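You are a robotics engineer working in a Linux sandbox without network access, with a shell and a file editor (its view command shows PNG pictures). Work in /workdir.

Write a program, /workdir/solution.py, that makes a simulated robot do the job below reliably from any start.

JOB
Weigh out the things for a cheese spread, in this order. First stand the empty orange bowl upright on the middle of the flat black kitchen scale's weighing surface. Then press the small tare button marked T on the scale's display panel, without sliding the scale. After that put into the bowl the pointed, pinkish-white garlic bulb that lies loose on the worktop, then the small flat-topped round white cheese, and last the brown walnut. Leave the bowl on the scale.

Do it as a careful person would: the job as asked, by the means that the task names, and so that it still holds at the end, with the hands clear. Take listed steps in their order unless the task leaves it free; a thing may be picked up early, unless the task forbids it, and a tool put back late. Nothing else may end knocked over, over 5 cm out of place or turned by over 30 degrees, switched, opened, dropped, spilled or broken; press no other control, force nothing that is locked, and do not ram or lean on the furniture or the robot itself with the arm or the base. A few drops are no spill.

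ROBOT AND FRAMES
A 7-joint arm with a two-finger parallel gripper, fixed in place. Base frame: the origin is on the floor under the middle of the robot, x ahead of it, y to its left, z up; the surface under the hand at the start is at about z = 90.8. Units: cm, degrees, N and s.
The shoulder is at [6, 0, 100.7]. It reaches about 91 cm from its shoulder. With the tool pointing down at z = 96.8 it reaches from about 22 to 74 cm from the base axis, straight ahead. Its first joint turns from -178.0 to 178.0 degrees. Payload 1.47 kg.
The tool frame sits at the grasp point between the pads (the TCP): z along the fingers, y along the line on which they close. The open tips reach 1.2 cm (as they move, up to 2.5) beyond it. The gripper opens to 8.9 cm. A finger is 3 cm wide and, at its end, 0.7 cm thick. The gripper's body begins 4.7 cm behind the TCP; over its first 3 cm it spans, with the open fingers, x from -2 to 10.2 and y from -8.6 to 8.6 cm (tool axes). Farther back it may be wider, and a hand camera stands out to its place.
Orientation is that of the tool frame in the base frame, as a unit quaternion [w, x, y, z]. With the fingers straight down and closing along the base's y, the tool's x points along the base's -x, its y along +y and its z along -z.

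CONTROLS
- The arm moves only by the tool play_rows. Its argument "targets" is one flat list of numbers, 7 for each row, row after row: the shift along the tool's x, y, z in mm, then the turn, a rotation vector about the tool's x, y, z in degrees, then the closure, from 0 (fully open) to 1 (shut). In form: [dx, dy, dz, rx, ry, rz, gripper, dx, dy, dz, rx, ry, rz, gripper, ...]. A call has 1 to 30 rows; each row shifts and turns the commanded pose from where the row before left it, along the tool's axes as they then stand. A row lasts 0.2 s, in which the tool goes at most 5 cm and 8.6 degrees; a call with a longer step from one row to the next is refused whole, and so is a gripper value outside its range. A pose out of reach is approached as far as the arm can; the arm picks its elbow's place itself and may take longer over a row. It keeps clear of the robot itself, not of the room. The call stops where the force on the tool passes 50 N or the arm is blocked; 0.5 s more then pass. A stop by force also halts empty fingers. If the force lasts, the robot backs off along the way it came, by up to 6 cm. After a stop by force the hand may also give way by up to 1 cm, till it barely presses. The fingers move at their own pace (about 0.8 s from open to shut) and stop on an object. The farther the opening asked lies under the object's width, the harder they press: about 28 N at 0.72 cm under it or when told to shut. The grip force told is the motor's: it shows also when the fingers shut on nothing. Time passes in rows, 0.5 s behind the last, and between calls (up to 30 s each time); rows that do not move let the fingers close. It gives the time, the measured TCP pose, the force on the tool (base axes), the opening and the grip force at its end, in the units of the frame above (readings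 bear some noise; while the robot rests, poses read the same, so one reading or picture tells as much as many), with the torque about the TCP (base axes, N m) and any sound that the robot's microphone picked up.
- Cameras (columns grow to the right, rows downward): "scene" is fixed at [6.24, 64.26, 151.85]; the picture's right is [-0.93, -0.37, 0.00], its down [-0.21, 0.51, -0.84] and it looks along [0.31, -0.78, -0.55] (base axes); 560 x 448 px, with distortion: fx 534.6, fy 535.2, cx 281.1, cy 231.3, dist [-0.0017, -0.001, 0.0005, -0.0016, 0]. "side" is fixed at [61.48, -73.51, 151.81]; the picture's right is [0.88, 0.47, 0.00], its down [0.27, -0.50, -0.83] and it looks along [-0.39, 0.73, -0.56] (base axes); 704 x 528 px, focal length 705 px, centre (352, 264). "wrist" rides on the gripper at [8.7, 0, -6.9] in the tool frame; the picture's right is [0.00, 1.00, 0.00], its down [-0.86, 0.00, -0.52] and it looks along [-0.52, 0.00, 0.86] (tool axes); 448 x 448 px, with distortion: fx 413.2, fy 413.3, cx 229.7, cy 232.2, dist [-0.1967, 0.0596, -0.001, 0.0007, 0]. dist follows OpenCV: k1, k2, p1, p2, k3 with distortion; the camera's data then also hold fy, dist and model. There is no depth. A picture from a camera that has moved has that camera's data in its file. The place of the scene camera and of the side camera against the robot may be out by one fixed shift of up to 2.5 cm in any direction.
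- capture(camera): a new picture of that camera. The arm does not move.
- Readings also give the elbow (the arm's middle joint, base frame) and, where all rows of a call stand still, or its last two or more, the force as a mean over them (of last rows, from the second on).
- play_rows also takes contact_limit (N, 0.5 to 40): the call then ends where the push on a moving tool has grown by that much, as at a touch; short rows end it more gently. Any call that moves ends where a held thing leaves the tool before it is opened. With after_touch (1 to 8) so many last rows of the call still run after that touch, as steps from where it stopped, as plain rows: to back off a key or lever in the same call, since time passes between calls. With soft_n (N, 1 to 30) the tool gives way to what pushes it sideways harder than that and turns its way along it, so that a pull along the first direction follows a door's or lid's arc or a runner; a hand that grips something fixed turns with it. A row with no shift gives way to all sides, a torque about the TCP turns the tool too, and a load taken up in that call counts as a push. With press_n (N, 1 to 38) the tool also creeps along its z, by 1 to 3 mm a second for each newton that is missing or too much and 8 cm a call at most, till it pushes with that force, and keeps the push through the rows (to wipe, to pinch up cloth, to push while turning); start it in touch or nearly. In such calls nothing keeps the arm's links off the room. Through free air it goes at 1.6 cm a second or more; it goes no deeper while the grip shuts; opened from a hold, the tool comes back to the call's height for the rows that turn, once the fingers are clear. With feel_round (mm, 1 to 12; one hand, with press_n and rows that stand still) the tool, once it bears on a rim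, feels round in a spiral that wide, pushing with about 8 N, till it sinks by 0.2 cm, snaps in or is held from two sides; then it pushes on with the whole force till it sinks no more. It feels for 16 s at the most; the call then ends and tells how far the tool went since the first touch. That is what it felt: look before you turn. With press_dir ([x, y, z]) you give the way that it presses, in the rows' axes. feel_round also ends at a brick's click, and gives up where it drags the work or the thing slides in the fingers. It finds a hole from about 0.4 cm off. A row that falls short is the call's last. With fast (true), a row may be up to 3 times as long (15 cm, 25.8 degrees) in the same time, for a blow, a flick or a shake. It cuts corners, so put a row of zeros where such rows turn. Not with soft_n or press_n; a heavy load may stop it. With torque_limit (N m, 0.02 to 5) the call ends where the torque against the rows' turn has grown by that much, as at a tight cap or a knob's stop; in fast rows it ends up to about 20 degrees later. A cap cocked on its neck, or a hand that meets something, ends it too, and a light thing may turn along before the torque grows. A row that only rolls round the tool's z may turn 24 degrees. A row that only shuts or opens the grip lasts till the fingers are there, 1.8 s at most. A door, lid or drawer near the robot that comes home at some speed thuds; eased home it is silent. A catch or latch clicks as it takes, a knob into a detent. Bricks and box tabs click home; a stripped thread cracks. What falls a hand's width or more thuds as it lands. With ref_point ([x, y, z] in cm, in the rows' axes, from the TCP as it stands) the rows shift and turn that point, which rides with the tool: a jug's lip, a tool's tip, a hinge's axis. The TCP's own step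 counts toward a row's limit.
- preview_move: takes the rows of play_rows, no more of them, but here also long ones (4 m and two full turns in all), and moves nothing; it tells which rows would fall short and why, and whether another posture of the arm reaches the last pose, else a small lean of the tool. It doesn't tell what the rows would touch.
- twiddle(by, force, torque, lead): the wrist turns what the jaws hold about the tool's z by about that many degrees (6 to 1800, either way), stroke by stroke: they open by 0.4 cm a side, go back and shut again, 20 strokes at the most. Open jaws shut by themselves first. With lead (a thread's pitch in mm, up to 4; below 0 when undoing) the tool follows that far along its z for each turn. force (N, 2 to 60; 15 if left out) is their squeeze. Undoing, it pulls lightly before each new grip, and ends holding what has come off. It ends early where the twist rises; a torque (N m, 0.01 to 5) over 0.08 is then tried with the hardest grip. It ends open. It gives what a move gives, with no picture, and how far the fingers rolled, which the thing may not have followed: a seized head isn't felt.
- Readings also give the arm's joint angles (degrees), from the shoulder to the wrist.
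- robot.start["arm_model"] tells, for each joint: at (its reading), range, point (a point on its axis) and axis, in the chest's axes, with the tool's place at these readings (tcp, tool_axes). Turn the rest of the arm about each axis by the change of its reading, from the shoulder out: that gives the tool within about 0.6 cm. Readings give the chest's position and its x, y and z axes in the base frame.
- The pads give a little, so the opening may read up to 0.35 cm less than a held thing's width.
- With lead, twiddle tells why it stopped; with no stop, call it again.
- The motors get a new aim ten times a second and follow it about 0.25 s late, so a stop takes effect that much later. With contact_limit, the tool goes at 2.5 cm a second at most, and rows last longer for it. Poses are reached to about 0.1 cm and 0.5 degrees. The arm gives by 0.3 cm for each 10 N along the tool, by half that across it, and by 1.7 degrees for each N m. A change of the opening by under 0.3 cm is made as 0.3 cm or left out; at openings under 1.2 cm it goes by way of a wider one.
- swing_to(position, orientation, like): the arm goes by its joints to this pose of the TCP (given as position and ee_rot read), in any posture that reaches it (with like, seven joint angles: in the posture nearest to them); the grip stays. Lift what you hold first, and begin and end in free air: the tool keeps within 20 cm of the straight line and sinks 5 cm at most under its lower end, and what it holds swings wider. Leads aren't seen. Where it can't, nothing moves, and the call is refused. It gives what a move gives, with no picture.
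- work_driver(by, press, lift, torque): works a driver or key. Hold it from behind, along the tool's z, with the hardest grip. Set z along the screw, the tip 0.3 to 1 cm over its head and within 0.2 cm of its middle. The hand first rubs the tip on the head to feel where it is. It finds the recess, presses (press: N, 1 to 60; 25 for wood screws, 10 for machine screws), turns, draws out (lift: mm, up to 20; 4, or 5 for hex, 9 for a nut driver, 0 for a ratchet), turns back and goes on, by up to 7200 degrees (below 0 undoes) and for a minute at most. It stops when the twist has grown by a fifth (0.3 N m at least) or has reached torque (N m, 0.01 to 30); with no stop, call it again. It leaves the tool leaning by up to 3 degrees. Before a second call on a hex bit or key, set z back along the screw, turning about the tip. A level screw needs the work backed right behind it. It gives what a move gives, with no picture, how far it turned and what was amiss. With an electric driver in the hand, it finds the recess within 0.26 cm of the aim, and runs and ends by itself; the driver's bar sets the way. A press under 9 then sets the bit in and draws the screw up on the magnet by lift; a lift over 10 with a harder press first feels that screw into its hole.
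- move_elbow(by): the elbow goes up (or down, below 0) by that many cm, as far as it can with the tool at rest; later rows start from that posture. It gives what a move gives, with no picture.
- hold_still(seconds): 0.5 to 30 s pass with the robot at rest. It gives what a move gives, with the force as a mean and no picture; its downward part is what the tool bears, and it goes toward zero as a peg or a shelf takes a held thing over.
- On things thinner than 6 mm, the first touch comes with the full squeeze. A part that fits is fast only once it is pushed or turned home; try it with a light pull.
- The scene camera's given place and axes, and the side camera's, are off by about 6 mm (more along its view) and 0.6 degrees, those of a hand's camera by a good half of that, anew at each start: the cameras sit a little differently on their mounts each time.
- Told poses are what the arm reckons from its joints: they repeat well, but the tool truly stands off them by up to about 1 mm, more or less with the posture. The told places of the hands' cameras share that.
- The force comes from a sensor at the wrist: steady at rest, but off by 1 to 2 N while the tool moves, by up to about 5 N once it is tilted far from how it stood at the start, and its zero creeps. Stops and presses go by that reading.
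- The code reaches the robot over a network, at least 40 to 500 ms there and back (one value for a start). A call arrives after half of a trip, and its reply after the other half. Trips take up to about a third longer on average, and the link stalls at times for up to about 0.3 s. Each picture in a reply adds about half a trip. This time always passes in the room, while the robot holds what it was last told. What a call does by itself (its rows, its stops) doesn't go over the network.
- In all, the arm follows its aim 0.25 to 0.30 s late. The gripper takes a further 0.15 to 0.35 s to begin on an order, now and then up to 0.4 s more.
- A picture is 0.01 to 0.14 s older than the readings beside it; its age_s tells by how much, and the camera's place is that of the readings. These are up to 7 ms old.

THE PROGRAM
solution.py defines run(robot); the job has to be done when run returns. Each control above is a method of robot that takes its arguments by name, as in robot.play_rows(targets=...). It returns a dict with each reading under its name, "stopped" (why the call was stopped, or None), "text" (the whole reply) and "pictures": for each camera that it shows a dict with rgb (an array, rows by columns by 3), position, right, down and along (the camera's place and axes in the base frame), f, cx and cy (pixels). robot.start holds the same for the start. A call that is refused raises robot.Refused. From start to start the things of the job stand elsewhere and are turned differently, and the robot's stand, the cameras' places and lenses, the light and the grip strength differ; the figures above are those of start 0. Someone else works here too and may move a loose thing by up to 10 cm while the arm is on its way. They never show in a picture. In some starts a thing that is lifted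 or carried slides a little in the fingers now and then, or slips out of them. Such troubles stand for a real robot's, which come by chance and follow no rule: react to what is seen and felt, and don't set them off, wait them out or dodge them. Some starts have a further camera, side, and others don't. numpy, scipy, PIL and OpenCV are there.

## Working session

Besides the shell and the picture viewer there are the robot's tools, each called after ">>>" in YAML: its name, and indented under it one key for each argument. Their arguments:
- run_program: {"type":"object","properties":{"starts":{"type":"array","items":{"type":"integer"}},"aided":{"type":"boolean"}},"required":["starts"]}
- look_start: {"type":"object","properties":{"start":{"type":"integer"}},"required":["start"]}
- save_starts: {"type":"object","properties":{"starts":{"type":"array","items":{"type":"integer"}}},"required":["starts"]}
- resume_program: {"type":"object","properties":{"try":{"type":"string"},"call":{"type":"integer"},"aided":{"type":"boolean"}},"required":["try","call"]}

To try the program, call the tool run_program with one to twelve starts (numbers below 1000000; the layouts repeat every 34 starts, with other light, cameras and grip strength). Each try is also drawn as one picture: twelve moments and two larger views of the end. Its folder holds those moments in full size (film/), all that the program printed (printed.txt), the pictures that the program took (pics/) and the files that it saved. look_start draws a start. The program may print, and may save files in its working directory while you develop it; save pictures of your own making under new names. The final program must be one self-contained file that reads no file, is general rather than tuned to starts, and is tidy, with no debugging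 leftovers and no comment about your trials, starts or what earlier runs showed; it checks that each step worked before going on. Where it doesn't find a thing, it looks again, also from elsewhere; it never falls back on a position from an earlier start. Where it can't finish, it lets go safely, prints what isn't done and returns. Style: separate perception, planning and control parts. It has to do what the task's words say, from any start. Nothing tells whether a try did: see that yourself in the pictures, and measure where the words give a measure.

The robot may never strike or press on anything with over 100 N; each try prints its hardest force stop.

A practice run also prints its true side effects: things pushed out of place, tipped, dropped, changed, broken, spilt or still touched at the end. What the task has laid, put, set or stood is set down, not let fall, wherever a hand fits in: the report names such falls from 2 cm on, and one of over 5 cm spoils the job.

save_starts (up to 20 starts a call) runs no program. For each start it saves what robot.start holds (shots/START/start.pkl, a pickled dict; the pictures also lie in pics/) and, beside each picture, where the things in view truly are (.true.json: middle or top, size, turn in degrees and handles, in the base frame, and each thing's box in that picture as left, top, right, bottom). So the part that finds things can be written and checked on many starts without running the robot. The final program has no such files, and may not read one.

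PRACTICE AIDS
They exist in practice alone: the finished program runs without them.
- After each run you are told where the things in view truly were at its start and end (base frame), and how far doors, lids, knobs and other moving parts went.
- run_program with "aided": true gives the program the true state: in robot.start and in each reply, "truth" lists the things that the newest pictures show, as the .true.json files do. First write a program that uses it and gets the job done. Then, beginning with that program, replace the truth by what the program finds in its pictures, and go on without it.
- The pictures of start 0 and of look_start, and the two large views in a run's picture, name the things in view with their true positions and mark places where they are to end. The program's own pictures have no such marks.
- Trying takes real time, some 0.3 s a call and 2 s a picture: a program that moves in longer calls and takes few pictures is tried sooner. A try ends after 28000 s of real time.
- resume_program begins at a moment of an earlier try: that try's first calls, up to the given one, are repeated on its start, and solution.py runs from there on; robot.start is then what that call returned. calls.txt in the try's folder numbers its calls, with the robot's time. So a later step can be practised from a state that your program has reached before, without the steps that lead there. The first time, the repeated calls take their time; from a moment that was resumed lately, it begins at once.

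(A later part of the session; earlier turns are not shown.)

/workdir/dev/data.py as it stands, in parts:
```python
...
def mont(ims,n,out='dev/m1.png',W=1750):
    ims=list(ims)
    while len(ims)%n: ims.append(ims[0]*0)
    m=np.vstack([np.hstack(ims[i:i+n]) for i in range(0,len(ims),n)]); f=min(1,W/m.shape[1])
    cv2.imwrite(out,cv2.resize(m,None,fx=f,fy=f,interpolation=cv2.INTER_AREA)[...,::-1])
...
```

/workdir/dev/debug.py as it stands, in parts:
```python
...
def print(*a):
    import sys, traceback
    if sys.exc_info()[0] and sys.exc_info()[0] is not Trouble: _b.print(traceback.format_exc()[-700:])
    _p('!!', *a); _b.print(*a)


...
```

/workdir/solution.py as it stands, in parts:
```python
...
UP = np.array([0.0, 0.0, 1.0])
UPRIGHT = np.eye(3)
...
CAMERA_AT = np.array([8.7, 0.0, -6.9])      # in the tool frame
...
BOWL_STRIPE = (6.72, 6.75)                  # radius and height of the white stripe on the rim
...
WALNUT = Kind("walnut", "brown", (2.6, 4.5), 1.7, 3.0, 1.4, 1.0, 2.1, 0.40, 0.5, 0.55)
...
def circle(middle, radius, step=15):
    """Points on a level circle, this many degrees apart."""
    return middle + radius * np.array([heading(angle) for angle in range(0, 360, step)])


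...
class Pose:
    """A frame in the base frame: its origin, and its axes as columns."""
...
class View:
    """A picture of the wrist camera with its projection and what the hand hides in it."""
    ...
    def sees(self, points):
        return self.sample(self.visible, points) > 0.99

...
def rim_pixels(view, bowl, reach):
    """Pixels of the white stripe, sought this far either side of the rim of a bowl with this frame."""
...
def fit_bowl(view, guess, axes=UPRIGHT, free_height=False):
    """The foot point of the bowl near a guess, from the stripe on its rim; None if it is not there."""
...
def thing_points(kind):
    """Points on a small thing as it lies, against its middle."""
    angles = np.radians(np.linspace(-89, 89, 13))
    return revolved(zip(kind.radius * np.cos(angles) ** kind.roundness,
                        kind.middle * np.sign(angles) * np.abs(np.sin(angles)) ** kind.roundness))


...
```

View /workdir/runs/034_start148/film.png

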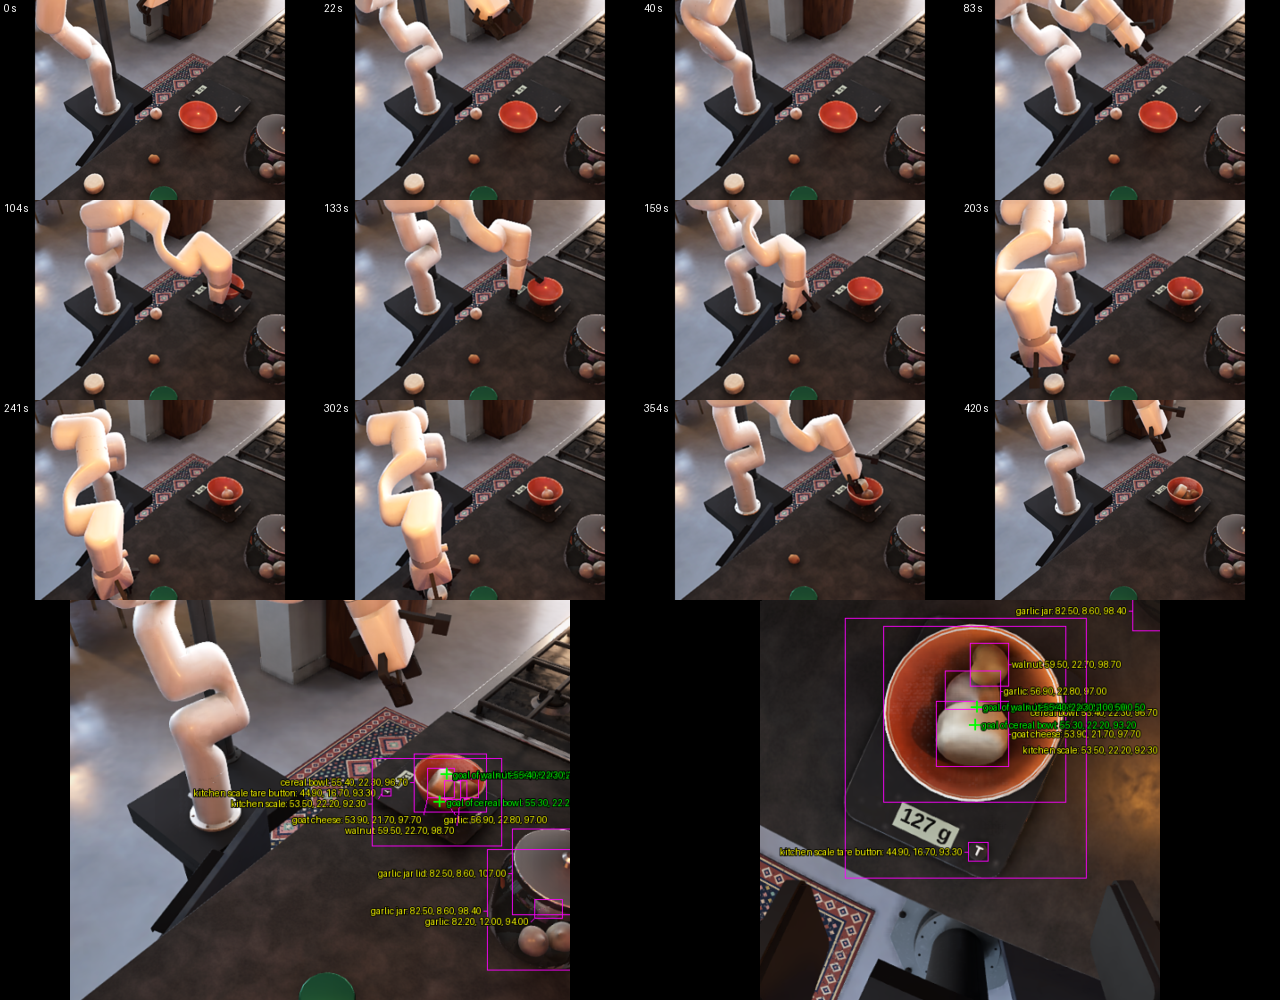

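View /workdir/runs/034_start139/film.png

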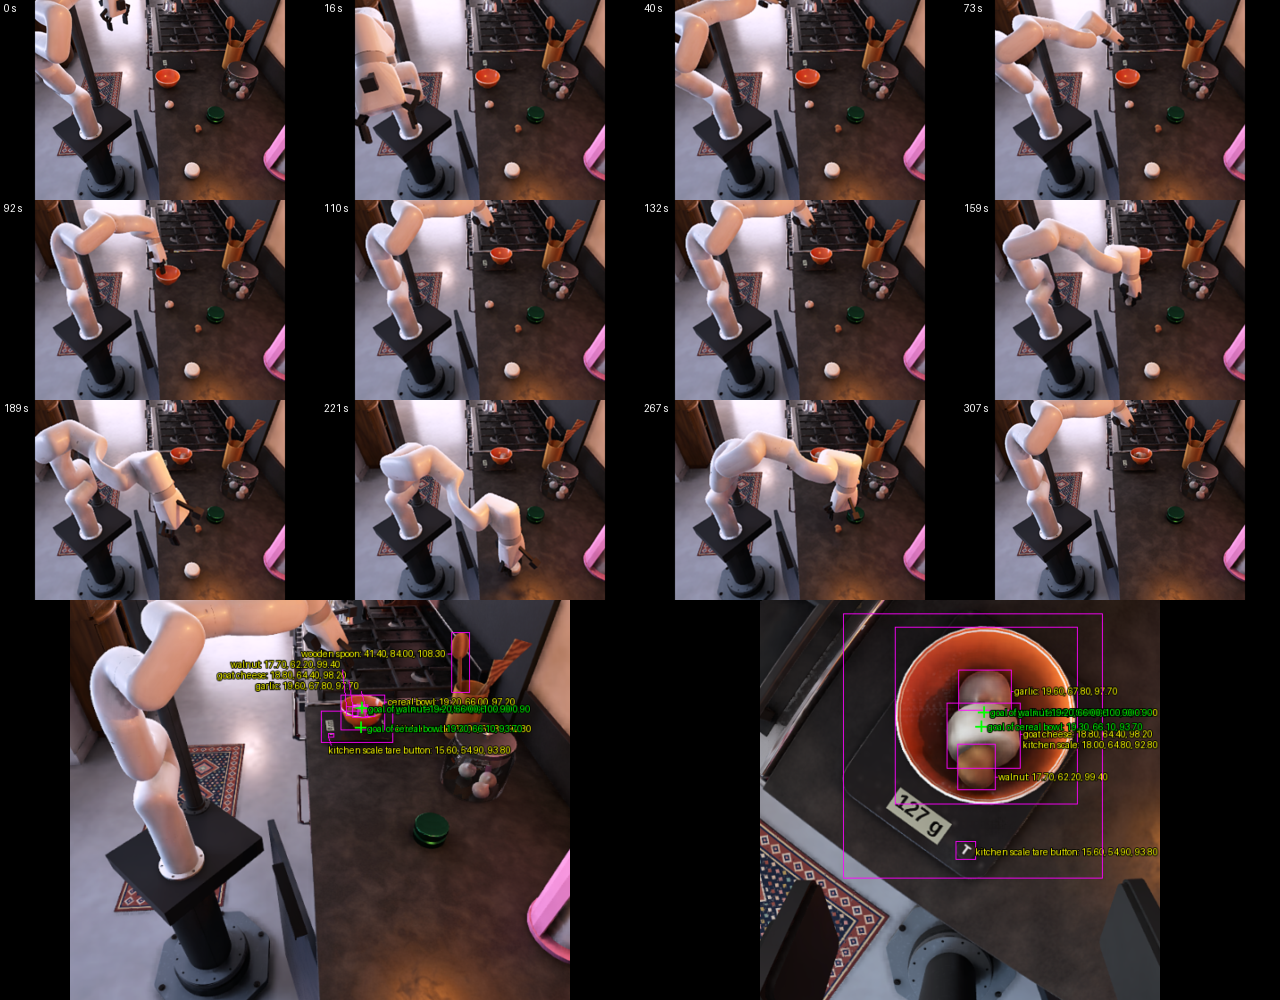

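```bash
cd /workdir && cp solution.py dev/final_v4.py
```

```text
(no output)
```

>>> run_program:
  starts: [151,152,153,154,155,156,157,158,159,160]

```text
start 151: the program ran to its end; ended at 297 s after 207 calls; force stops 0; side effects: none; picture: runs/035_start151/film.png
truly, at the start (base frame, cm): cereal bowl middle [17.6, 40.1, 94.5], turned 20.0 degrees; kitchen scale pan top [7.0, 57.1, 92.8], turned -46.0 degrees; kitchen scale tare button middle [3.4, 45.9, 92.9], slid to -0.0 (shut 0.0, open 0.2); garlic middle [35.7, 8.1, 93.3], turned -145.0 degrees; goat cheese middle [39.1, 19.0, 92.5], turned -114.0 degrees; walnut middle [30.8, 30.6, 92.2], turned 77.0 degrees; herb tin middle [48.1, 30.1, 93.3], turned -136.0 degrees
truly, at the end (base frame, cm): cereal bowl middle [7.1, 57.2, 96.3], turned 18.0 degrees; kitchen scale pan top [7.0, 57.1, 92.8], turned -46.0 degrees; kitchen scale tare button middle [3.4, 45.9, 92.9], slid to -0.0 (shut 0.0, open 0.2); garlic middle [7.4, 58.9, 96.7], turned -71.0 degrees; goat cheese middle [7.2, 55.5, 97.3], turned -31.0 degrees; walnut middle [7.7, 61.5, 98.5], turned 99.0 degrees; kitchen scale middle [5.7, 55.9, 91.9], turned -46.0 degrees; wooden spoon middle [27.3, 77.0, 107.4], turned -136.0 degrees; garlic jar lid middle [45.2, 56.8, 106.6], turned -136.0 degrees; short spatula middle [34.3, 78.1, 104.6], turned -136.0 degrees; utensil pot middle [31.0, 77.9, 99.0], turned -136.0 degrees
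truly, parts that move: kitchen scale tare button slides from 0 (shut) to 2 (open) mm: -0 at the start, -0 to 2 on the way, -0 at the end; pan cupboard right door turns from 0 (shut) to 92 (open) degrees: 0 at the start, 0 to 0 on the way, 0 at the end
Done: the bowl stands on the tared scale with the garlic, the cheese and the walnut in it.

start 152: the program ran to its end; ended at 369 s after 208 calls; force stops 0; side effects: none; picture: runs/035_start152/film.png
truly, at the start (base frame, cm): cereal bowl middle [32.7, 23.2, 95.5], turned -39.0 degrees; kitchen scale pan top [21.4, 44.8, 93.8], turned -46.0 degrees; kitchen scale tare button middle [17.8, 33.6, 93.9], slid to -0.0 (shut 0.0, open 0.2); garlic middle [56.4, -4.4, 94.3], turned 17.0 degrees; goat cheese middle [51.4, 23.4, 93.5], turned 123.0 degrees; walnut middle [46.8, 17.1, 93.1], turned 16.0 degrees; herb tin middle [62.7, 18.0, 94.3], turned -136.0 degrees
truly, at the end (base frame, cm): cereal bowl middle [21.5, 44.8, 97.3], turned -11.0 degrees; kitchen scale pan top [21.4, 44.8, 93.8], turned -46.0 degrees; kitchen scale tare button middle [17.8, 33.6, 93.9], slid to -0.0 (shut 0.0, open 0.2); garlic middle [21.6, 46.2, 97.6], turned 111.0 degrees; goat cheese middle [20.7, 42.9, 98.6], turned 170.0 degrees; walnut middle [24.9, 45.8, 97.8], turned 72.0 degrees; kitchen scale middle [20.1, 43.5, 92.9], turned -46.0 degrees; garlic jar lid middle [46.8, 57.7, 107.6], turned -136.0 degrees; garlic jar middle [46.8, 57.7, 99.0], turned -136.0 degrees; garlic middle [44.2, 60.0, 94.6], turned 71.0 degrees; wooden spoon middle [28.8, 77.8, 108.4], turned -136.0 degrees
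truly, parts that move: kitchen scale tare button slides from 0 (shut) to 2 (open) mm: -0 at the start, -0 to 2 on the way, -0 at the end; air fryer timer dial turns from 0 (shut) to 270 (open) degrees: 0 at the start, 0 to 0 on the way, 0 at the end
Done: the bowl stands on the tared scale with the garlic, the cheese and the walnut in it.

start 153: the program ran to its end; ended at 379 s after 248 calls; force stops 0; side effects: none; picture: runs/035_start153/film.png
truly, at the start (base frame, cm): cereal bowl middle [40.3, 32.9, 93.6], turned -132.0 degrees; kitchen scale pan top [26.0, 50.7, 91.9], turned -48.0 degrees; kitchen scale tare button middle [22.0, 39.7, 92.0], slid to -0.0 (shut 0.0, open 0.2); garlic middle [58.1, -1.9, 92.4], turned 172.0 degrees; goat cheese middle [56.7, 13.8, 91.6], turned 154.0 degrees; walnut middle [72.7, 12.4, 91.3], turned 15.0 degrees
truly, at the end (base frame, cm): cereal bowl middle [25.7, 50.9, 95.4], turned -101.0 degrees; kitchen scale pan top [26.0, 50.7, 91.9], turned -48.0 degrees; kitchen scale tare button middle [22.0, 39.7, 92.0], slid to -0.0 (shut 0.0, open 0.2); garlic middle [26.5, 52.3, 95.7], turned -70.0 degrees; goat cheese middle [24.4, 49.5, 96.6], turned -178.0 degrees; walnut middle [28.9, 49.4, 96.5], turned -14.0 degrees; kitchen scale middle [24.7, 49.5, 91.0], turned -48.0 degrees; wooden spoon middle [41.0, 76.6, 106.5], turned -139.0 degrees; garlic jar lid middle [58.1, 55.7, 105.7], turned -138.0 degrees; garlic jar middle [58.1, 55.7, 97.1], turned -138.0 degrees
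truly, parts that move: kitchen scale tare button slides from 0 (shut) to 2 (open) mm: -0 at the start, -0 to 2 on the way, -0 at the end
Trying to put the cheese into the bowl: a move did not reach its end (stopped in row 7: the held thing left the tool; the commanded pose is now the measured one).
Done: the bowl stands on the tared scale with the garlic, the cheese and the walnut in it.

start 154: the program ran to its end; ended at 350 s after 213 calls; force stops 0; side effects: none; picture: runs/035_start154/film.png
truly, at the start (base frame, cm): cereal bowl middle [32.3, 32.9, 95.2], turned 48.0 degrees; kitchen scale pan top [20.0, 49.4, 93.5], turned -39.0 degrees; kitchen scale tare button middle [17.7, 37.9, 93.6], slid to -0.0 (shut 0.0, open 0.2); garlic middle [58.5, 12.5, 94.0], turned -102.0 degrees; goat cheese middle [55.0, 3.2, 93.2], turned 83.0 degrees; walnut middle [44.6, 26.0, 92.8], turned 36.0 degrees
truly, at the end (base frame, cm): cereal bowl middle [19.8, 49.6, 97.0], turned 79.0 degrees; kitchen scale pan top [20.0, 49.4, 93.5], turned -39.0 degrees; kitchen scale tare button middle [17.8, 37.9, 93.6], slid to -0.0 (shut 0.0, open 0.2); garlic middle [20.3, 51.1, 97.3], turned -65.0 degrees; goat cheese middle [19.4, 47.6, 98.3], turned 153.0 degrees; walnut middle [21.9, 53.2, 99.2], turned 74.0 degrees; kitchen scale middle [18.9, 48.1, 92.6], turned -39.0 degrees; garlic jar lid middle [45.0, 64.2, 107.3], turned -129.0 degrees; garlic jar middle [45.0, 64.2, 98.7], turned -129.0 degrees; garlic middle [42.1, 66.2, 94.3], turned 78.0 degrees
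truly, parts that move: kitchen scale tare button slides from 0 (shut) to 2 (open) mm: -0 at the start, -0 to 2 on the way, -0 at the end
Done: the bowl stands on the tared scale with the garlic, the cheese and the walnut in it.

start 155: the program ran to its end; ended at 318 s after 209 calls; force stops 0; side effects: none; picture: runs/035_start155/film.png
truly, at the start (base frame, cm): cereal bowl middle [58.6, 22.8, 95.0], turned 107.0 degrees; kitchen scale pan top [38.5, 37.1, 93.3], turned -51.0 degrees; kitchen scale tare button middle [33.8, 26.3, 93.4], slid to -0.0 (shut 0.0, open 0.2); garlic middle [53.6, -1.8, 93.8], turned -168.0 degrees; goat cheese middle [66.0, -1.3, 93.0], turned -1.0 degrees; walnut middle [79.0, -4.2, 92.6], turned 128.0 degrees; kitchen scale middle [37.1, 36.0, 92.4], turned -51.0 degrees
truly, at the end (base frame, cm): cereal bowl middle [38.3, 37.1, 96.8], turned 137.0 degrees; kitchen scale pan top [38.5, 37.1, 93.3], turned -51.0 degrees; kitchen scale tare button middle [33.8, 26.3, 93.4], slid to -0.0 (shut 0.0, open 0.2); garlic middle [39.6, 38.1, 97.1], turned -87.0 degrees; goat cheese middle [36.7, 36.1, 97.9], turned 62.0 degrees; walnut middle [41.5, 35.0, 97.6], turned 50.0 degrees; kitchen scale middle [37.1, 36.0, 92.4], turned -51.0 degrees; garlic jar lid middle [61.9, 51.5, 107.1], turned -141.0 degrees; garlic jar middle [61.9, 51.5, 98.5], turned -141.0 degrees; garlic middle [59.5, 54.0, 94.1], turned 66.0 degrees
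truly, parts that move: kitchen scale tare button slides from 0 (shut) to 2 (open) mm: -0 at the start, -0 to 2 on the way, -0 at the end; air fryer drawer slides from 0 (shut) to 210 (open) mm: 0 at the start, 0 to 0 on the way, 0 at the end
Done: the bowl stands on the tared scale with the garlic, the cheese and the walnut in it.

start 156: the program ran to its end; ended at 551 s after 377 calls; force stops 0; side effects: none; picture: runs/035_start156/film.png
truly, at the start (base frame, cm): cereal bowl middle [26.6, 28.0, 93.8], turned -27.0 degrees; kitchen scale pan top [11.6, 50.3, 92.1], turned -41.0 degrees; kitchen scale tare button middle [8.9, 38.8, 92.2], slid to -0.0 (shut 0.0, open 0.2); garlic middle [51.2, 13.6, 92.6], turned 46.0 degrees; goat cheese middle [57.1, -1.1, 91.8], turned -161.0 degrees; walnut middle [42.2, 38.4, 91.4], turned -12.0 degrees; kitchen scale middle [10.4, 48.9, 91.2], turned -41.0 degrees
truly, at the end (base frame, cm): cereal bowl middle [11.5, 50.2, 95.6], turned 2.0 degrees; kitchen scale pan top [11.6, 50.3, 92.1], turned -41.0 degrees; kitchen scale tare button middle [8.9, 38.8, 92.2], slid to -0.0 (shut 0.0, open 0.2); garlic middle [11.1, 51.6, 95.9], turned 118.0 degrees; goat cheese middle [10.9, 48.3, 96.8], turned -19.0 degrees; walnut middle [14.6, 52.3, 96.5], turned 36.0 degrees; kitchen scale middle [10.4, 48.9, 91.2], turned -41.0 degrees; wooden spoon middle [29.9, 78.7, 106.7], turned -132.0 degrees
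truly, parts that move: kitchen scale tare button slides from 0 (shut) to 2 (open) mm: -0 at the start, -0 to 2 on the way, -0 at the end
Trying to put the cheese into the bowl: a move did not reach its end (stopped in row 22: the held thing left the tool; the commanded pose is now the measured one).
Trying to put the cheese into the bowl: a move did not reach its end (stopped in row 11: the held thing left the tool; the commanded pose is now the measured one).
Trying to put the cheese into the bowl: it slipped from the fingers.
Done: the bowl stands on the tared scale with the garlic, the cheese and the walnut in it.

start 157: the program ran to its end; ended at 329 s after 209 calls; force stops 0; side effects: none; picture: runs/035_start157/film.png
truly, at the start (base frame, cm): cereal bowl middle [46.3, 10.7, 94.6], turned 65.0 degrees; kitchen scale pan top [38.1, 30.1, 92.9], turned -87.0 degrees; kitchen scale tare button middle [28.0, 24.1, 93.0], slid to -0.0 (shut 0.0, open 0.2); garlic middle [35.7, -29.9, 93.4], turned 138.0 degrees; goat cheese middle [42.9, -21.8, 92.6], turned 93.0 degrees; walnut middle [40.9, -8.7, 92.2], turned -148.0 degrees; herb tin middle [51.1, -17.3, 93.4], turned 3.0 degrees
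truly, at the end (base frame, cm): cereal bowl middle [38.2, 30.1, 96.4], turned 95.0 degrees; kitchen scale pan top [38.1, 30.1, 92.9], turned -87.0 degrees; kitchen scale tare button middle [28.0, 24.2, 93.0], slid to -0.0 (shut 0.0, open 0.2); garlic middle [39.6, 31.0, 96.7], turned -90.0 degrees; goat cheese middle [36.6, 29.3, 97.5], turned 108.0 degrees; walnut middle [42.0, 29.0, 97.6], turned 134.0 degrees; kitchen scale middle [36.3, 30.1, 92.0], turned -87.0 degrees
truly, parts that move: kitchen scale tare button slides from 0 (shut) to 2 (open) mm: -0 at the start, -0 to 2 on the way, -0 at the end
Done: the bowl stands on the tared scale with the garlic, the cheese and the walnut in it.

start 158: the program ran to its end; ended at 311 s after 210 calls; force stops 0; side effects: none; picture: runs/035_start158/film.png
truly, at the start (base frame, cm): cereal bowl middle [37.2, 20.8, 94.6], turned -35.0 degrees; kitchen scale pan top [28.5, 37.8, 92.9], turned -41.0 degrees; kitchen scale tare button middle [25.7, 26.3, 93.0], slid to -0.0 (shut 0.0, open 0.2); garlic middle [62.7, 20.2, 93.4], turned -29.0 degrees; goat cheese middle [59.0, -4.1, 92.6], turned 80.0 degrees; walnut middle [63.2, 8.9, 92.3], turned -20.0 degrees
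truly, at the end (base frame, cm): cereal bowl middle [28.0, 37.8, 96.4], turned -4.0 degrees; kitchen scale pan top [28.5, 37.8, 92.9], turned -41.0 degrees; kitchen scale tare button middle [25.7, 26.3, 93.0], slid to -0.0 (shut 0.0, open 0.2); garlic middle [28.3, 39.6, 96.8], turned 89.0 degrees; goat cheese middle [27.2, 36.4, 97.5], turned 149.0 degrees; walnut middle [31.6, 37.4, 97.9], turned -17.0 degrees; kitchen scale middle [27.3, 36.4, 92.0], turned -41.0 degrees; garlic jar lid middle [48.4, 56.5, 106.7], turned -131.0 degrees; garlic jar middle [48.4, 56.5, 98.1], turned -131.0 degrees; garlic middle [45.6, 58.6, 93.7], turned 75.0 degrees
truly, parts that move: kitchen scale tare button slides from 0 (shut) to 2 (open) mm: -0 at the start, -0 to 2 on the way, -0 at the end
Done: the bowl stands on the tared scale with the garlic, the cheese and the walnut in it.

start 159: the program ran to its end; ended at 294 s after 207 calls; force stops 0; side effects: none; picture: runs/035_start159/film.png
truly, at the start (base frame, cm): cereal bowl middle [39.7, 39.6, 95.0], turned 20.0 degrees; kitchen scale pan top [28.1, 58.2, 93.3], turned -47.0 degrees; kitchen scale tare button middle [24.3, 47.1, 93.4], slid to -0.0 (shut 0.0, open 0.2); garlic middle [50.1, 15.1, 93.8], turned -178.0 degrees; goat cheese middle [57.6, 8.3, 93.0], turned 127.0 degrees; walnut middle [53.7, 34.0, 92.7], turned -85.0 degrees; kitchen scale middle [26.8, 57.0, 92.4], turned -47.0 degrees; garlic jar lid middle [57.6, 55.7, 107.1], turned -137.0 degrees; wooden spoon middle [39.9, 76.2, 108.0], turned -137.0 degrees; garlic jar middle [57.6, 55.7, 98.5], turned -137.0 degrees; garlic middle [55.0, 58.1, 94.1], turned 70.0 degrees
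truly, at the end (base frame, cm): cereal bowl middle [27.8, 58.4, 96.8], turned 52.0 degrees; kitchen scale pan top [28.1, 58.2, 93.3], turned -47.0 degrees; kitchen scale tare button middle [24.3, 47.1, 93.4], slid to -0.0 (shut 0.0, open 0.2); garlic middle [28.5, 60.0, 97.2], turned -67.0 degrees; goat cheese middle [26.8, 57.1, 97.8], turned 165.0 degrees; walnut middle [29.5, 62.7, 99.6], turned -127.0 degrees; kitchen scale middle [26.8, 57.0, 92.4], turned -47.0 degrees; wooden spoon middle [39.9, 76.2, 108.0], turned -137.0 degrees; garlic jar lid middle [57.6, 55.7, 107.1], turned -137.0 degrees; short spatula middle [47.0, 77.1, 105.2], turned -137.0 degrees; utensil pot middle [43.7, 77.0, 99.5], turned -137.0 degrees; long spatula middle [46.3, 79.5, 107.3], turned -137.0 degrees; garlic jar middle [57.6, 55.7, 98.5], turned -137.0 degrees; garlic middle [55.0, 58.1, 94.1], turned 70.0 degrees
truly, parts that move: kitchen scale tare button slides from 0 (shut) to 2 (open) mm: -0 at the start, -0 to 2 on the way, -0 at the end; cooker timer knob turns from 0 (shut) to 300 (open) degrees: 0 at the start, 0 to 0 on the way, 0 at the end; plate warmer knob turns from 0 (shut) to 160 (open) degrees: 0 at the start, 0 to 0 on the way, 0 at the end
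Done: the bowl stands on the tared scale with the garlic, the cheese and the walnut in it.

start 160: the program ran to its end; ended at 482 s after 265 calls; force stops 0; side effects: none; picture: runs/035_start160/film.png
truly, at the start (base frame, cm): cereal bowl middle [46.2, 22.4, 94.4], turned 8.0 degrees; kitchen scale pan top [27.8, 48.9, 92.7], turned -47.0 degrees; kitchen scale tare button middle [23.9, 37.8, 92.8], slid to -0.0 (shut 0.0, open 0.2); garlic middle [71.2, 9.0, 93.2], turned -116.0 degrees; goat cheese middle [58.1, -0.8, 92.4], turned -103.0 degrees; walnut middle [58.1, 28.6, 92.1], turned 50.0 degrees; herb tin middle [68.3, 21.0, 93.2], turned -137.0 degrees
truly, at the end (base frame, cm): cereal bowl middle [27.9, 48.8, 96.2], turned 54.0 degrees; kitchen scale pan top [27.8, 48.9, 92.7], turned -47.0 degrees; kitchen scale tare button middle [23.9, 37.8, 92.8], slid to -0.0 (shut 0.0, open 0.2); garlic middle [28.7, 50.3, 96.6], turned -71.0 degrees; goat cheese middle [26.9, 47.3, 97.2], turned -35.0 degrees; walnut middle [30.7, 52.1, 98.7], turned 32.0 degrees; kitchen scale middle [26.5, 47.7, 91.8], turned -47.0 degrees; garlic jar lid middle [57.3, 57.1, 106.5], turned -137.0 degrees; wooden spoon middle [39.8, 77.7, 107.3], turned -138.0 degrees; garlic jar middle [57.3, 57.1, 97.9], turned -137.0 degrees; garlic middle [54.8, 59.5, 93.5], turned 69.0 degrees
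truly, parts that move: kitchen scale tare button slides from 0 (shut) to 2 (open) mm: -0 at the start, -0 to 2 on the way, -0 at the end; air fryer timer dial turns from 0 (shut) to 270 (open) degrees: 0 at the start, 0 to 0 on the way, 0 at the end
Trying to stand the bowl on the middle of the scale: the bowl does not seem to be where it was.
Trying to put the walnut into the bowl: the bowl does not seem to be where it was.
Done: the bowl stands on the tared scale with the garlic, the cheese and the walnut in it.
```

```bash
cd /workdir && grep -H -E "left the tool|slipped" runs/*/printed.txt | grep Trying | sed -E 's/; the commanded.*//; s/a move did not reach its end//; s#/printed.txt##' | cut -c1-150; ls runs | wc -l; cat dev/show.py | head -30; cat dev/debug.py | head -60
```

```text
runs/019_start30:Trying to put it back: it slipped from the fingers.
runs/019_start32:Trying to put the cheese into the bowl:  (stopped in row 17: the held thing left the tool
runs/020_start102:Trying to put the cheese into the bowl:  (stopped in row 14: the held thing left the tool
runs/020_start104:Trying to put the cheese into the bowl:  (stopped in row 7: the held thing left the tool
runs/020_start104:Trying to put the cheese into the bowl:  (stopped in row 23: the held thing left the tool
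runs/020_start107:Trying to put the cheese into the bowl:  (stopped in row 10: the held thing left the tool
runs/020_start111:Trying to put the cheese into the bowl:  (stopped in row 3: the held thing left the tool
runs/026_start1:Trying to put it back: it slipped from the fingers.
runs/026_start12:Trying to put it back: it slipped from the fingers.
runs/026_start2:Trying to put it back: it slipped from the fingers.
runs/027_start23:Trying to put it back: it slipped from the fingers.
runs/027_start23:Trying to put the walnut into the bowl: it slipped from the fingers.
runs/028_start115:Trying to put the cheese into the bowl:  (stopped in row 17: the held thing left the tool
runs/028_start116:Trying to put the cheese into the bowl:  (stopped in row 7: the held thing left the tool
runs/028_start124:Trying to put the cheese into the bowl:  (stopped in row 12: the held thing left the tool
runs/029_start128:Trying to put the cheese into the bowl:  (stopped in row 3: the held thing left the tool
runs/034_start143:Trying to put the cheese into the bowl:  (stopped in row 8: the held thing left the tool
runs/034_start148:Trying to put the cheese into the bowl:  (stopped in row 3: the held thing left the tool
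runs/034_start148:Trying to put the cheese into the bowl: it slipped from the fingers.
runs/034_start149:Trying to put the cheese into the bowl: it slipped from the fingers.
runs/035_start153:Trying to put the cheese into the bowl:  (stopped in row 7: the held thing left the tool
runs/035_start156:Trying to put the cheese into the bowl:  (stopped in row 22: the held thing left the tool
runs/035_start156:Trying to put the cheese into the bowl:  (stopped in row 11: the held thing left the tool
runs/035_start156:Trying to put the cheese into the bowl: it slipped from the fingers.
153
import sys; sys.path.insert(0,'dev')
from data import *
ims=[]
for a in sys.argv[1:]:
    if '_' in a: run=a; log=pickle.load(open(f'runs/{a}/log.pkl','rb'))['log']; continue
    lo,hi=(a.split('-')*2)[:2]
    for i in range(int(lo),min(int(hi)+1,len(log))):
        im=log[i]['picture']['rgb'][...,:3].copy(); cv2.putText(im,f'{run[4:]} {i}',(5,22),0,0.7,(255,255,0),2); ims.append(im)
mont(ims,min(len(ims),4 if len(ims)<=8 else 6),W=1500)


# ---------------- development tracing (not part of the final program)
import pickle as _pickle, time as _time
np.set_printoptions(precision=2, suppress=True, linewidth=200)
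import builtins as _b
_F = []


def _p(*a):
    _F.append(' '.join(str(x) for x in a))


def print(*a):
    import sys, traceback
    if sys.exc_info()[0] and sys.exc_info()[0] is not Trouble: _b.print(traceback.format_exc()[-700:])
    _p('!!', *a); _b.print(*a)


_LOG = []
_TRUTH = {}
_JAR = []
_STD = ('t', 'position', 'ee_rot', 'force', 'wrist_torque', 'width', 'grasp_force', 'joint angles', 'elbow', 'chest position', 'chest axes', "joints allow a turn about the tool's z of")


def _swivel(r):
    w, x, y, z = r["ee_rot"]
    a = wrist_of(Pose(np.array(r["position"], float), Rotation.from_quat([x, y, z, w]).as_matrix())) - SHOULDER
    a /= np.linalg.norm(a); s = np.cross(UP, a); s /= np.linalg.norm(s); e = np.array(r['elbow']) - SHOULDER
    return round(np.degrees(np.arctan2(e @ s, e @ np.cross(a, s))))


class _Spy:
    def __init__(self, robot):
        self._r = robot; self.start = robot.start; self.Refused = robot.Refused; self.n = 0

    def __getattr__(self, name):
        def call(**k):
            self.n += 1
            try:
                r = getattr(self._r, name)(**k)
            except self._r.Refused as e:
                _p('      [%d] REFUSED' % self.n, name, str(e)[:200]); raise
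            for t in r.get('truth') or []:
                if t['name'] == 'garlic' and (t['centre'][:2] in _JAR or (not _TRUTH.get('go') and t.get('tilt') != 16)):
                    _JAR.append(t['centre'][:2]); continue
                _TRUTH[t['name']] = t
            if name == 'preview_move':
                if 'every row is in reach' not in r['text']: _p('      [%d] preview:' % self.n, r['text'][:300].replace('\n', ' | '))
            elif name != 'capture':
                extra = [l[:150] for l in r['text'].split('\n') if l.split(':')[0] not in _STD and not l.startswith('mean force')]
                if name != 'swing_to' or extra:
                    _p('      [%d] %s n=%d %s t=%.1f p=%s F=%s w=%.2f(%.2f) gf=%.1f J3=%s %s' % (self.n, name[:4], len(k.get('targets', ())) // 7, k.get('contact_limit', ''), r['t'], r['position'], r['force'], r['width'], 8.9 * (1 - k['targets'][-1]) if 'targets' in k else 0, r['grasp_force'], _swivel(r), extra or ''))
            return r
        return call


def _fmt(v):
    if isinstance(v, Pose): return 'Pose(%s roll %.0f lean %s)' % (v.at, *roll_and_lean(v))
    if isinstance(v, Grip): return 'Grip(%s w %.2f)' % (_fmt(v.pose), v.width)
```

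```bash
cd /workdir && ls -d runs/02[1-5]* && for d in runs/02[1-5]*; do echo "== $d: $(ls $d | tr '\n' ' ')"; head -c 1500 $d/printed.txt; done
```

```text
runs/021_start104
runs/022_start104
runs/023_start104
runs/024_start104
runs/025_start102
runs/025_start104
runs/025_start107
runs/025_start111
runs/025_start20
runs/025_start21
runs/025_start24
runs/025_start3
runs/025_start32
runs/025_start4
== runs/021_start104: calls.txt film film.png log.pkl pics printed.txt solution.py trace.txt 
Done: the bowl stands on the tared scale with the garlic, the cheese and the walnut in it.
END t 362.7 worktop 90.71 scale [23.16 61.36 92.51] bowl [22.88 61.41 92.51] cpu 30
== runs/022_start104: calls.txt film film.png pics printed.txt solution.py 
t: 322.9
position: [52.09, 18.55, 95.96]
ee_rot: [0.004, 0.791, 0.612, 0.0]
force: [0.1, -0.4, -0.9]
wrist_torque: [0.06, 0.03, 0.01]
width: 5.88
grasp_force: 6.3
joint angles: [20.9, 5.5, 1.2, 111.6, -0.6, 62.8, -53.0]
elbow: [13.49, 3.0, 129.41]
joints allow a turn about the tool's z of: [230.0, -120.0]
chest position: [-0.01, 0.0, 100.7]
chest axes: [[1.0, 0.0, 0.0], [0.0, 1.0, 0.0], [0.0, 0.0, 1.0]]
{'name': 'goat cheese', 'centre': [52.1, 18.4, 94.8], 'size': [6.0, 6.0, 3.0], 'yaw': -76.0, 'tilt': 0, 'foot_top_z': [93.3, 96.3]}
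== runs/023_start104: calls.txt film film.png pics printed.txt solution.py 
t: 331.9
position: [22.47, 59.47, 105.65]
ee_rot: [-0.158, 0.77, 0.583, 0.207]
force: [0.3, 0.1, -1.2]
wrist_torque: [0.01, 0.07, 0.05]
width: 5.8
grasp_force: 5.2
joint angles: [46.4, 6.5, 29.3, 107.2, -5.6, 37.0, 4.0]
elbow: [9.59, 7.5, 129.31]
joints allow a turn about the tool's z of: [170.0, -180.0]
chest position: [-0.01, 0.0, 100.7]
chest axes: [[1.0, 0.0, 0.0], [0.0, 1.0, 0.0], [0.0, 0.0, 1.0]]
{'name': 'goat cheese', 'centre': [22.8, 60.1, 104.3], 'size': [6.0, 6.0, 3.0], 'yaw': -75.0, 'tilt': 32, 'foot_top_z': [100.9, 107.7]}
== runs/024_start104: calls.txt film film.png pics printed.txt solution.py 
t: 331.8
position: [22.47, 59.5, 105.7]
ee_rot: [-0.155, 0.77, 0.583, 0.209]
force: [0.1, -0.2, -1.2]
wrist_torque: [0.05, 0.04, 0.04]
width: 5.84
grasp_force: 5.5
joint angles: [46.6, 6.6, 29.3, 107.0, -6.2, 37.2, 4.5]
elbow: [9.59, 7.5, 129.31]
joints allow a turn about the tool's z of: [170.0, -180.0]
chest position: [-0.01, 0.0, 100.7]
chest axes: [[1.0, 0.0, 0.0], [0.0, 1.0, 0.0], [0.0, 0.0, 1.0]]
== runs/025_start102: calls.txt exp.txt film film.png pics printed.txt solution.py 
== runs/025_start104: calls.txt exp.txt film film.png pics printed.txt solution.py 
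== runs/025_start107: calls.txt exp.txt film film.png pics printed.txt solution.py 
== runs/025_start111: calls.txt exp.txt film film.png pics printed.txt solution.py 
== runs/025_start20: calls.txt exp.txt film film.png pics printed.txt solution.py 
== runs/025_start21: calls.txt exp.txt film film.png pics printed.txt solution.py 
== runs/025_start24: calls.txt exp.txt film film.png pics printed.txt solution.py 
== runs/025_start3: calls.txt exp.txt film film.png pics printed.txt solution.py 
== runs/025_start32: calls.txt exp.txt film film.png pics printed.txt solution.py 
== runs/025_start4: calls.txt exp.txt film film.png pics printed.txt solution.py 
```

```bash
cd /workdir && for d in runs/025*; do echo "== $d"; cut -c1-170 $d/exp.txt | head -24; done | head -170; tail -50 runs/025_start3/solution.py
```

```text
== runs/025_start102
sq0.20 5.87/5 5.87/4 5.83/3
sq0.55 5.81/14 5.81/14 5.81/13
sq0.20 5.83/4 5.83/4 5.83/4
sq0.55 5.28/0 LOST
sq0.20 5.83/4 5.83/4 5.83/3
sq0.55 5.81/16 5.81/16 5.81/16
sq0.20 5.83/4 5.83/5 5.81/4
sq0.55 5.83/13 5.83/14 5.83/13
== runs/025_start104
sq0.55 5.84/15 5.84/16 5.84/16
sq0.20 5.88/4 5.72/0 LOST
sq0.55 5.88/14 5.84/14 5.84/14
sq0.20 5.88/4 5.88/4 5.84/3
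sq0.55 5.80/15 5.80/15 5.80/15
sq0.20 5.84/4 5.84/3 5.84/3
sq0.55 5.80/15 5.80/15 5.80/16
sq0.20 5.84/5 5.84/5 5.84/4
== runs/025_start107
sq0.55 5.84/15 5.84/14 5.84/15
sq0.20 8.55/0 other:the cheese does not seem to be
sq0.55 5.88/15 5.84/14 5.75/14
sq0.20 5.92/4 5.84/4 LOST
sq0.55 5.80/15 5.80/15 5.80/15
sq0.20 5.84/5 5.84/5 5.84/5
sq0.55 5.84/15 5.80/14 5.80/14
sq0.20 5.84/5 5.84/6 5.84/5
== runs/025_start111
sq0.55 5.85/15 5.80/14 5.80/14
sq0.20 8.48/0 other:the cheese does not seem to be
sq0.55 5.88/14 5.88/14 5.88/14
sq0.20 5.88/4 5.88/4 5.85/4
sq0.55 5.85/15 5.80/14 5.77/14 5.20/0 LOST
sq0.20 5.93/5 5.93/4 5.88/5
sq0.55 5.88/14 5.88/14 5.25/0 LOST
sq0.20 5.93/5 5.85/3 5.80/3
== runs/025_start20
sq0.20 5.92/7 5.92/6 5.88/4
sq0.55 5.83/17 5.83/17 5.80/16
sq0.20 5.83/9 5.83/9 5.83/9
sq0.55 5.80/25 5.80/25 5.80/26
sq0.20 5.83/7 5.80/6 5.80/6
sq0.55 5.80/17 5.80/18 5.76/17
sq0.20 5.83/7 5.83/8 5.80/6
sq0.55 5.76/25 5.76/17 5.71/16
== runs/025_start21
sq0.20 5.84/6 5.84/6 5.84/5
sq0.55 5.79/16 5.15/0 LOST
sq0.20 8.83/0 other:the cheese does not seem to be
sq0.55 5.89/18 5.84/16 5.84/16
sq0.20 5.68/0 LOST
sq0.55 5.84/16 5.79/15 5.79/14
sq0.20 5.57/0 LOST
sq0.55 5.84/16 5.84/16 5.84/16
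== runs/025_start24
sq0.55 8.47/0 other:the cheese does not seem to be
sq0.20 5.92/4 5.87/4 5.87/4
sq0.55 5.87/16 5.83/15 5.83/16
sq0.20 5.87/7 5.87/7 5.81/7
sq0.55 5.81/15 5.76/15 5.72/14
sq0.20 5.83/4 5.83/4 5.81/3
sq0.55 5.81/16 5.81/16 5.76/16
sq0.20 5.83/5 5.81/3 5.81/3
== runs/025_start3
sq0.55 5.89/15 5.25/0 LOST
sq0.20 8.61/0 other:the cheese does not seem to be
sq0.55 5.89/15 5.89/15 5.89/15
sq0.20 5.92/4 5.92/4 5.89/4
sq0.55 5.89/15 5.25/0 LOST
sq0.20 5.92/4 5.89/4 5.89/4
sq0.55 5.82/17 5.82/17 5.76/15
sq0.20 5.82/8 5.82/8 5.82/7
== runs/025_start32
sq0.20 5.92/4 5.88/4 5.88/4
sq0.55 5.85/14 5.80/13 5.80/14
sq0.20 5.85/4 5.85/4 5.85/4
sq0.55 5.80/14 5.20/0 LOST
sq0.20 5.88/6 5.88/6 5.88/6
sq0.55 5.85/13 5.80/12 5.80/12
sq0.20 5.85/6 5.85/6 5.85/6
sq0.55 5.80/14 5.80/14 5.80/14
== runs/025_start4
sq0.55 5.85/14 5.85/14 5.85/14
sq0.20 8.43/0 other:the cheese does not seem to be
sq0.55 5.81/12 5.30/0 LOST
sq0.20 5.85/4 5.81/4 5.81/3
sq0.55 5.81/14 5.75/13 5.75/13
sq0.20 5.85/4 5.85/4 5.85/4
sq0.55 5.81/12 5.81/12 5.81/12
sq0.20 5.85/6 5.85/5 5.85/5
            self.attempt(action, what)
            if self.attempt(check, what):
                return True
        return False

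    def run(self):
        steps = [("find the scale", self.survey, lambda: self.scene.scale is not None),
                 ("stand the bowl on the middle of the scale", self.stand_bowl, partial(self.is_centred, self.CENTRED)),
                 ("press the tare button", self.press_tare, self.is_tared),
                 *((f"put the {kind.name} into the bowl", partial(self.add, kind), partial(self.is_in_bowl, kind))
                   for kind in (GARLIC, CHEESE, WALNUT)),
                 ("leave the bowl on the scale", self.keep_centred, partial(self.is_centred, self.SHIFTED))]
        for number, step in enumerate(steps):
            if not self.achieve(*step):
                print("Not done: " + "; ".join(what for what, _, _ in steps[number:]) + ".")
                return
        print("Done: the bowl stands on the tared scale with the garlic, the cheese and the walnut in it.")


def run(robot):
    Job(robot).run()


SQ = [0.2]
_cg = Arm.close_gently
Arm.close_gently = lambda self, a, b, s: _cg(self, a, b, SQ[0])


def run(robot):
    job = Job(robot); job.survey(); arm = job.arm
    first = int(robot.start['position'][0] * 100 + robot.start['position'][1] * 100) % 2
    out = []
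    for n in range(8):
        SQ[0] = (0.2, 0.55)[(n + first) % 2]
        rec = ['sq%.2f' % SQ[0]]
        def note(): rec.append('%.2f/%.0f' % (arm.width, arm.reading['grasp_force']))
        try:
            job.take(CHEESE); note()
            grip = job.held[1]
            at = job.scene.scale.at * 0.7 + grip.pose.at * 0.3; at[2] = job.scene.worktop + 13
            az = azimuth(at)
            job.try_travel(Pose(at, hand_axes(az, 30, az))) or job.try_travel(Pose(at + 5 * UP, hand_axes(az, 30, az))); note()
            job.try_travel(grip.pose.shifted(3 * UP)); note()
            job.set_down(grip.pose, 1.0, 2.0); job.note_release(); job.let_go()
        except Trouble as e:
            note(); rec.append('LOST' if 'left' in str(e) or 'slipped' in str(e) else 'other:' + str(e)[:30])
            try: job.recover()
            except Trouble: pass
        out.append(' '.join(rec))
    open('exp.txt', 'w').write('\n'.join(out) + '\n')
```

```bash
cd /workdir && cat runs/025*/exp.txt | grep -v other | awk '{n[$1]++; if ($NF=="LOST") l[$1]++} END {for (k in n) print k, l[k], n[k]}'; ls runs/035_start160/pics | grep png | wc -l; python3 - <<'EOF'
import sys; sys.path.insert(0,'dev')
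from data import *
import glob
fs=sorted(glob.glob('runs/035_start160/pics/*wrist.png'))[-16:]
ims=[]
for f in fs:
    im=cv2.cvtColor(cv2.imread(f),cv2.COLOR_BGR2RGB); cv2.putText(im,f.split('/')[-1][:3],(5,22),0,0.7,(255,255,0),2); ims.append(im)
mont(ims,6,W=1500)
EOF
```

```text
sq0.55 8 39
sq0.20 4 35
64
```

View /workdir/dev/m1.png

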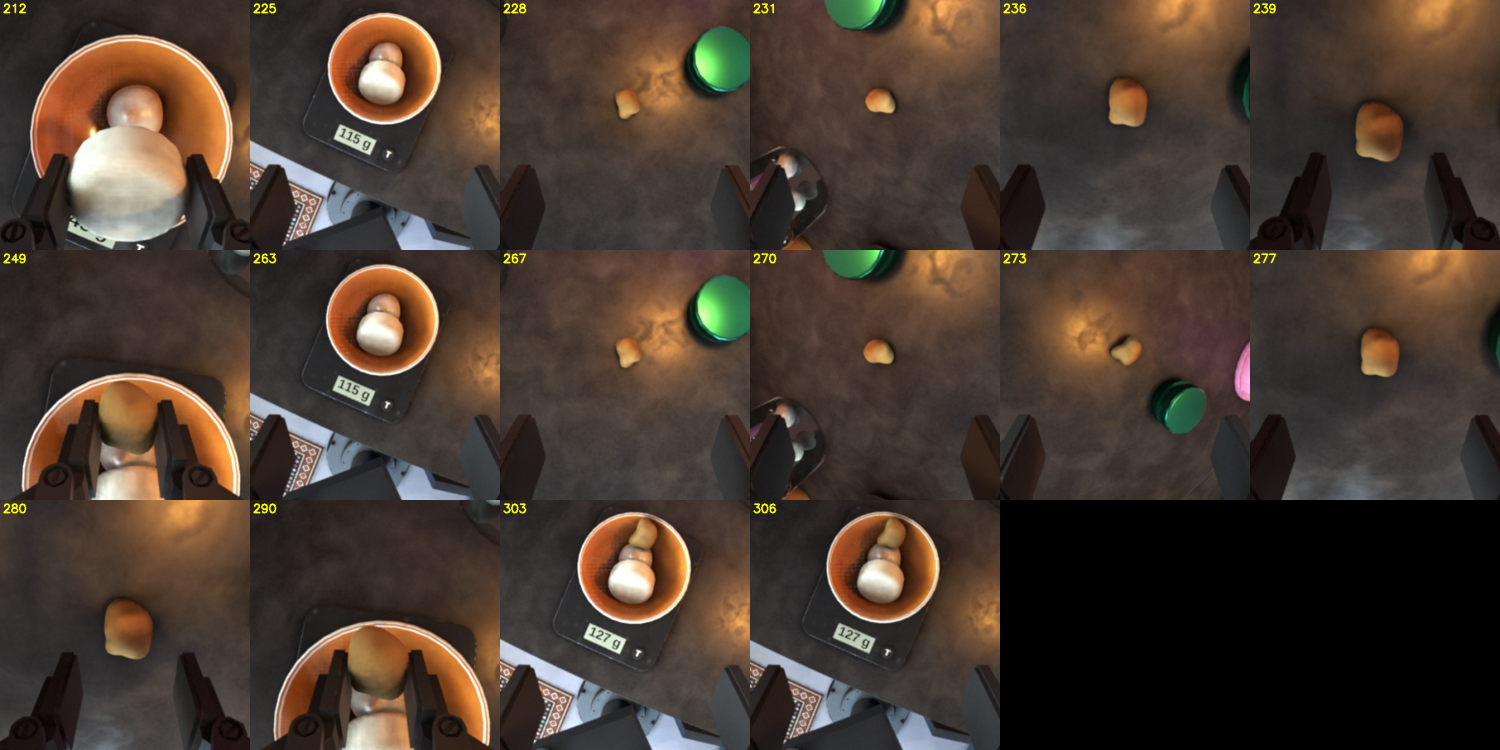

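```bash
cd /workdir && ls runs/035_start160/pics | grep -E "^249|^225"; cat runs/035_start160/pics/249_wrist.json; ls runs/035_start159/film; python3 - <<'EOF'
import json, cv2, numpy as np
from solution import *
def load(n, opening, held=None):
    p=json.load(open(f'runs/035_start160/pics/{n}_wrist.json')); p['rgb']=cv2.cvtColor(cv2.imread(f'runs/035_start160/pics/{n}_wrist.png'),cv2.COLOR_BGR2RGB)
    C=np.array([p[k] for k in('right','down','along')]).T
    T=np.array([[0,1,0],[-0.856,0,-0.517],[-0.517,0,0.856]]).T
    R=C@T.T; tool=Pose(np.array(p['position'])-R@CAMERA_AT,R)
    return View(p,tool,opening,held=held)
foot=np.array([27.9,48.8,92.7])
for dx in (0.55,-0.55):
    v=load(249,2.9,thing_points(WALNUT)+[dx,0,1.6])
    f=fit_bowl(v,foot); print('fit',f)
    rim=circle(foot+BOWL_STRIPE[1]*UP,BOWL_STRIPE[0],5)
    band=np.array([circle(foot+BOWL_STRIPE[1]*UP,BOWL_STRIPE[0]+o,5) for o in(-.6,0,.6)])
    print(dx,'rim in view',v.sees(rim).sum(),'band in view',v.sees(band).all(0).sum(),'found',len(rim_pixels(v,Pose(foot,UPRIGHT),0.5)))
EOF
```

```text
225_wrist.json
225_wrist.png
249_wrist.json
249_wrist.png
{"position": [30.06, 52.2, 114.24], "right": [0.7746, -0.6324, 0.0026], "down": [-0.6208, -0.7612, -0.1877], "along": [0.1208, 0.1437, -0.9822], "f": 413.2, "cx": 229.7, "cy": 232.2, "fy": 413.3, "dist": [-0.1967, 0.0596, -0.001, 0.0007, 0], "model": "radial", "age_s": 0.125}00_0s.png
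01_17s.png
02_44s.png
03_73s.png
04_95s.png
05_113s.png
06_129s.png
07_155s.png
08_186s.png
09_221s.png
10_261s.png
11_294s.png
fit None
0.55 rim in view 26 band in view 15 found 17
fit None
-0.55 rim in view 26 band in view 15 found 17
```

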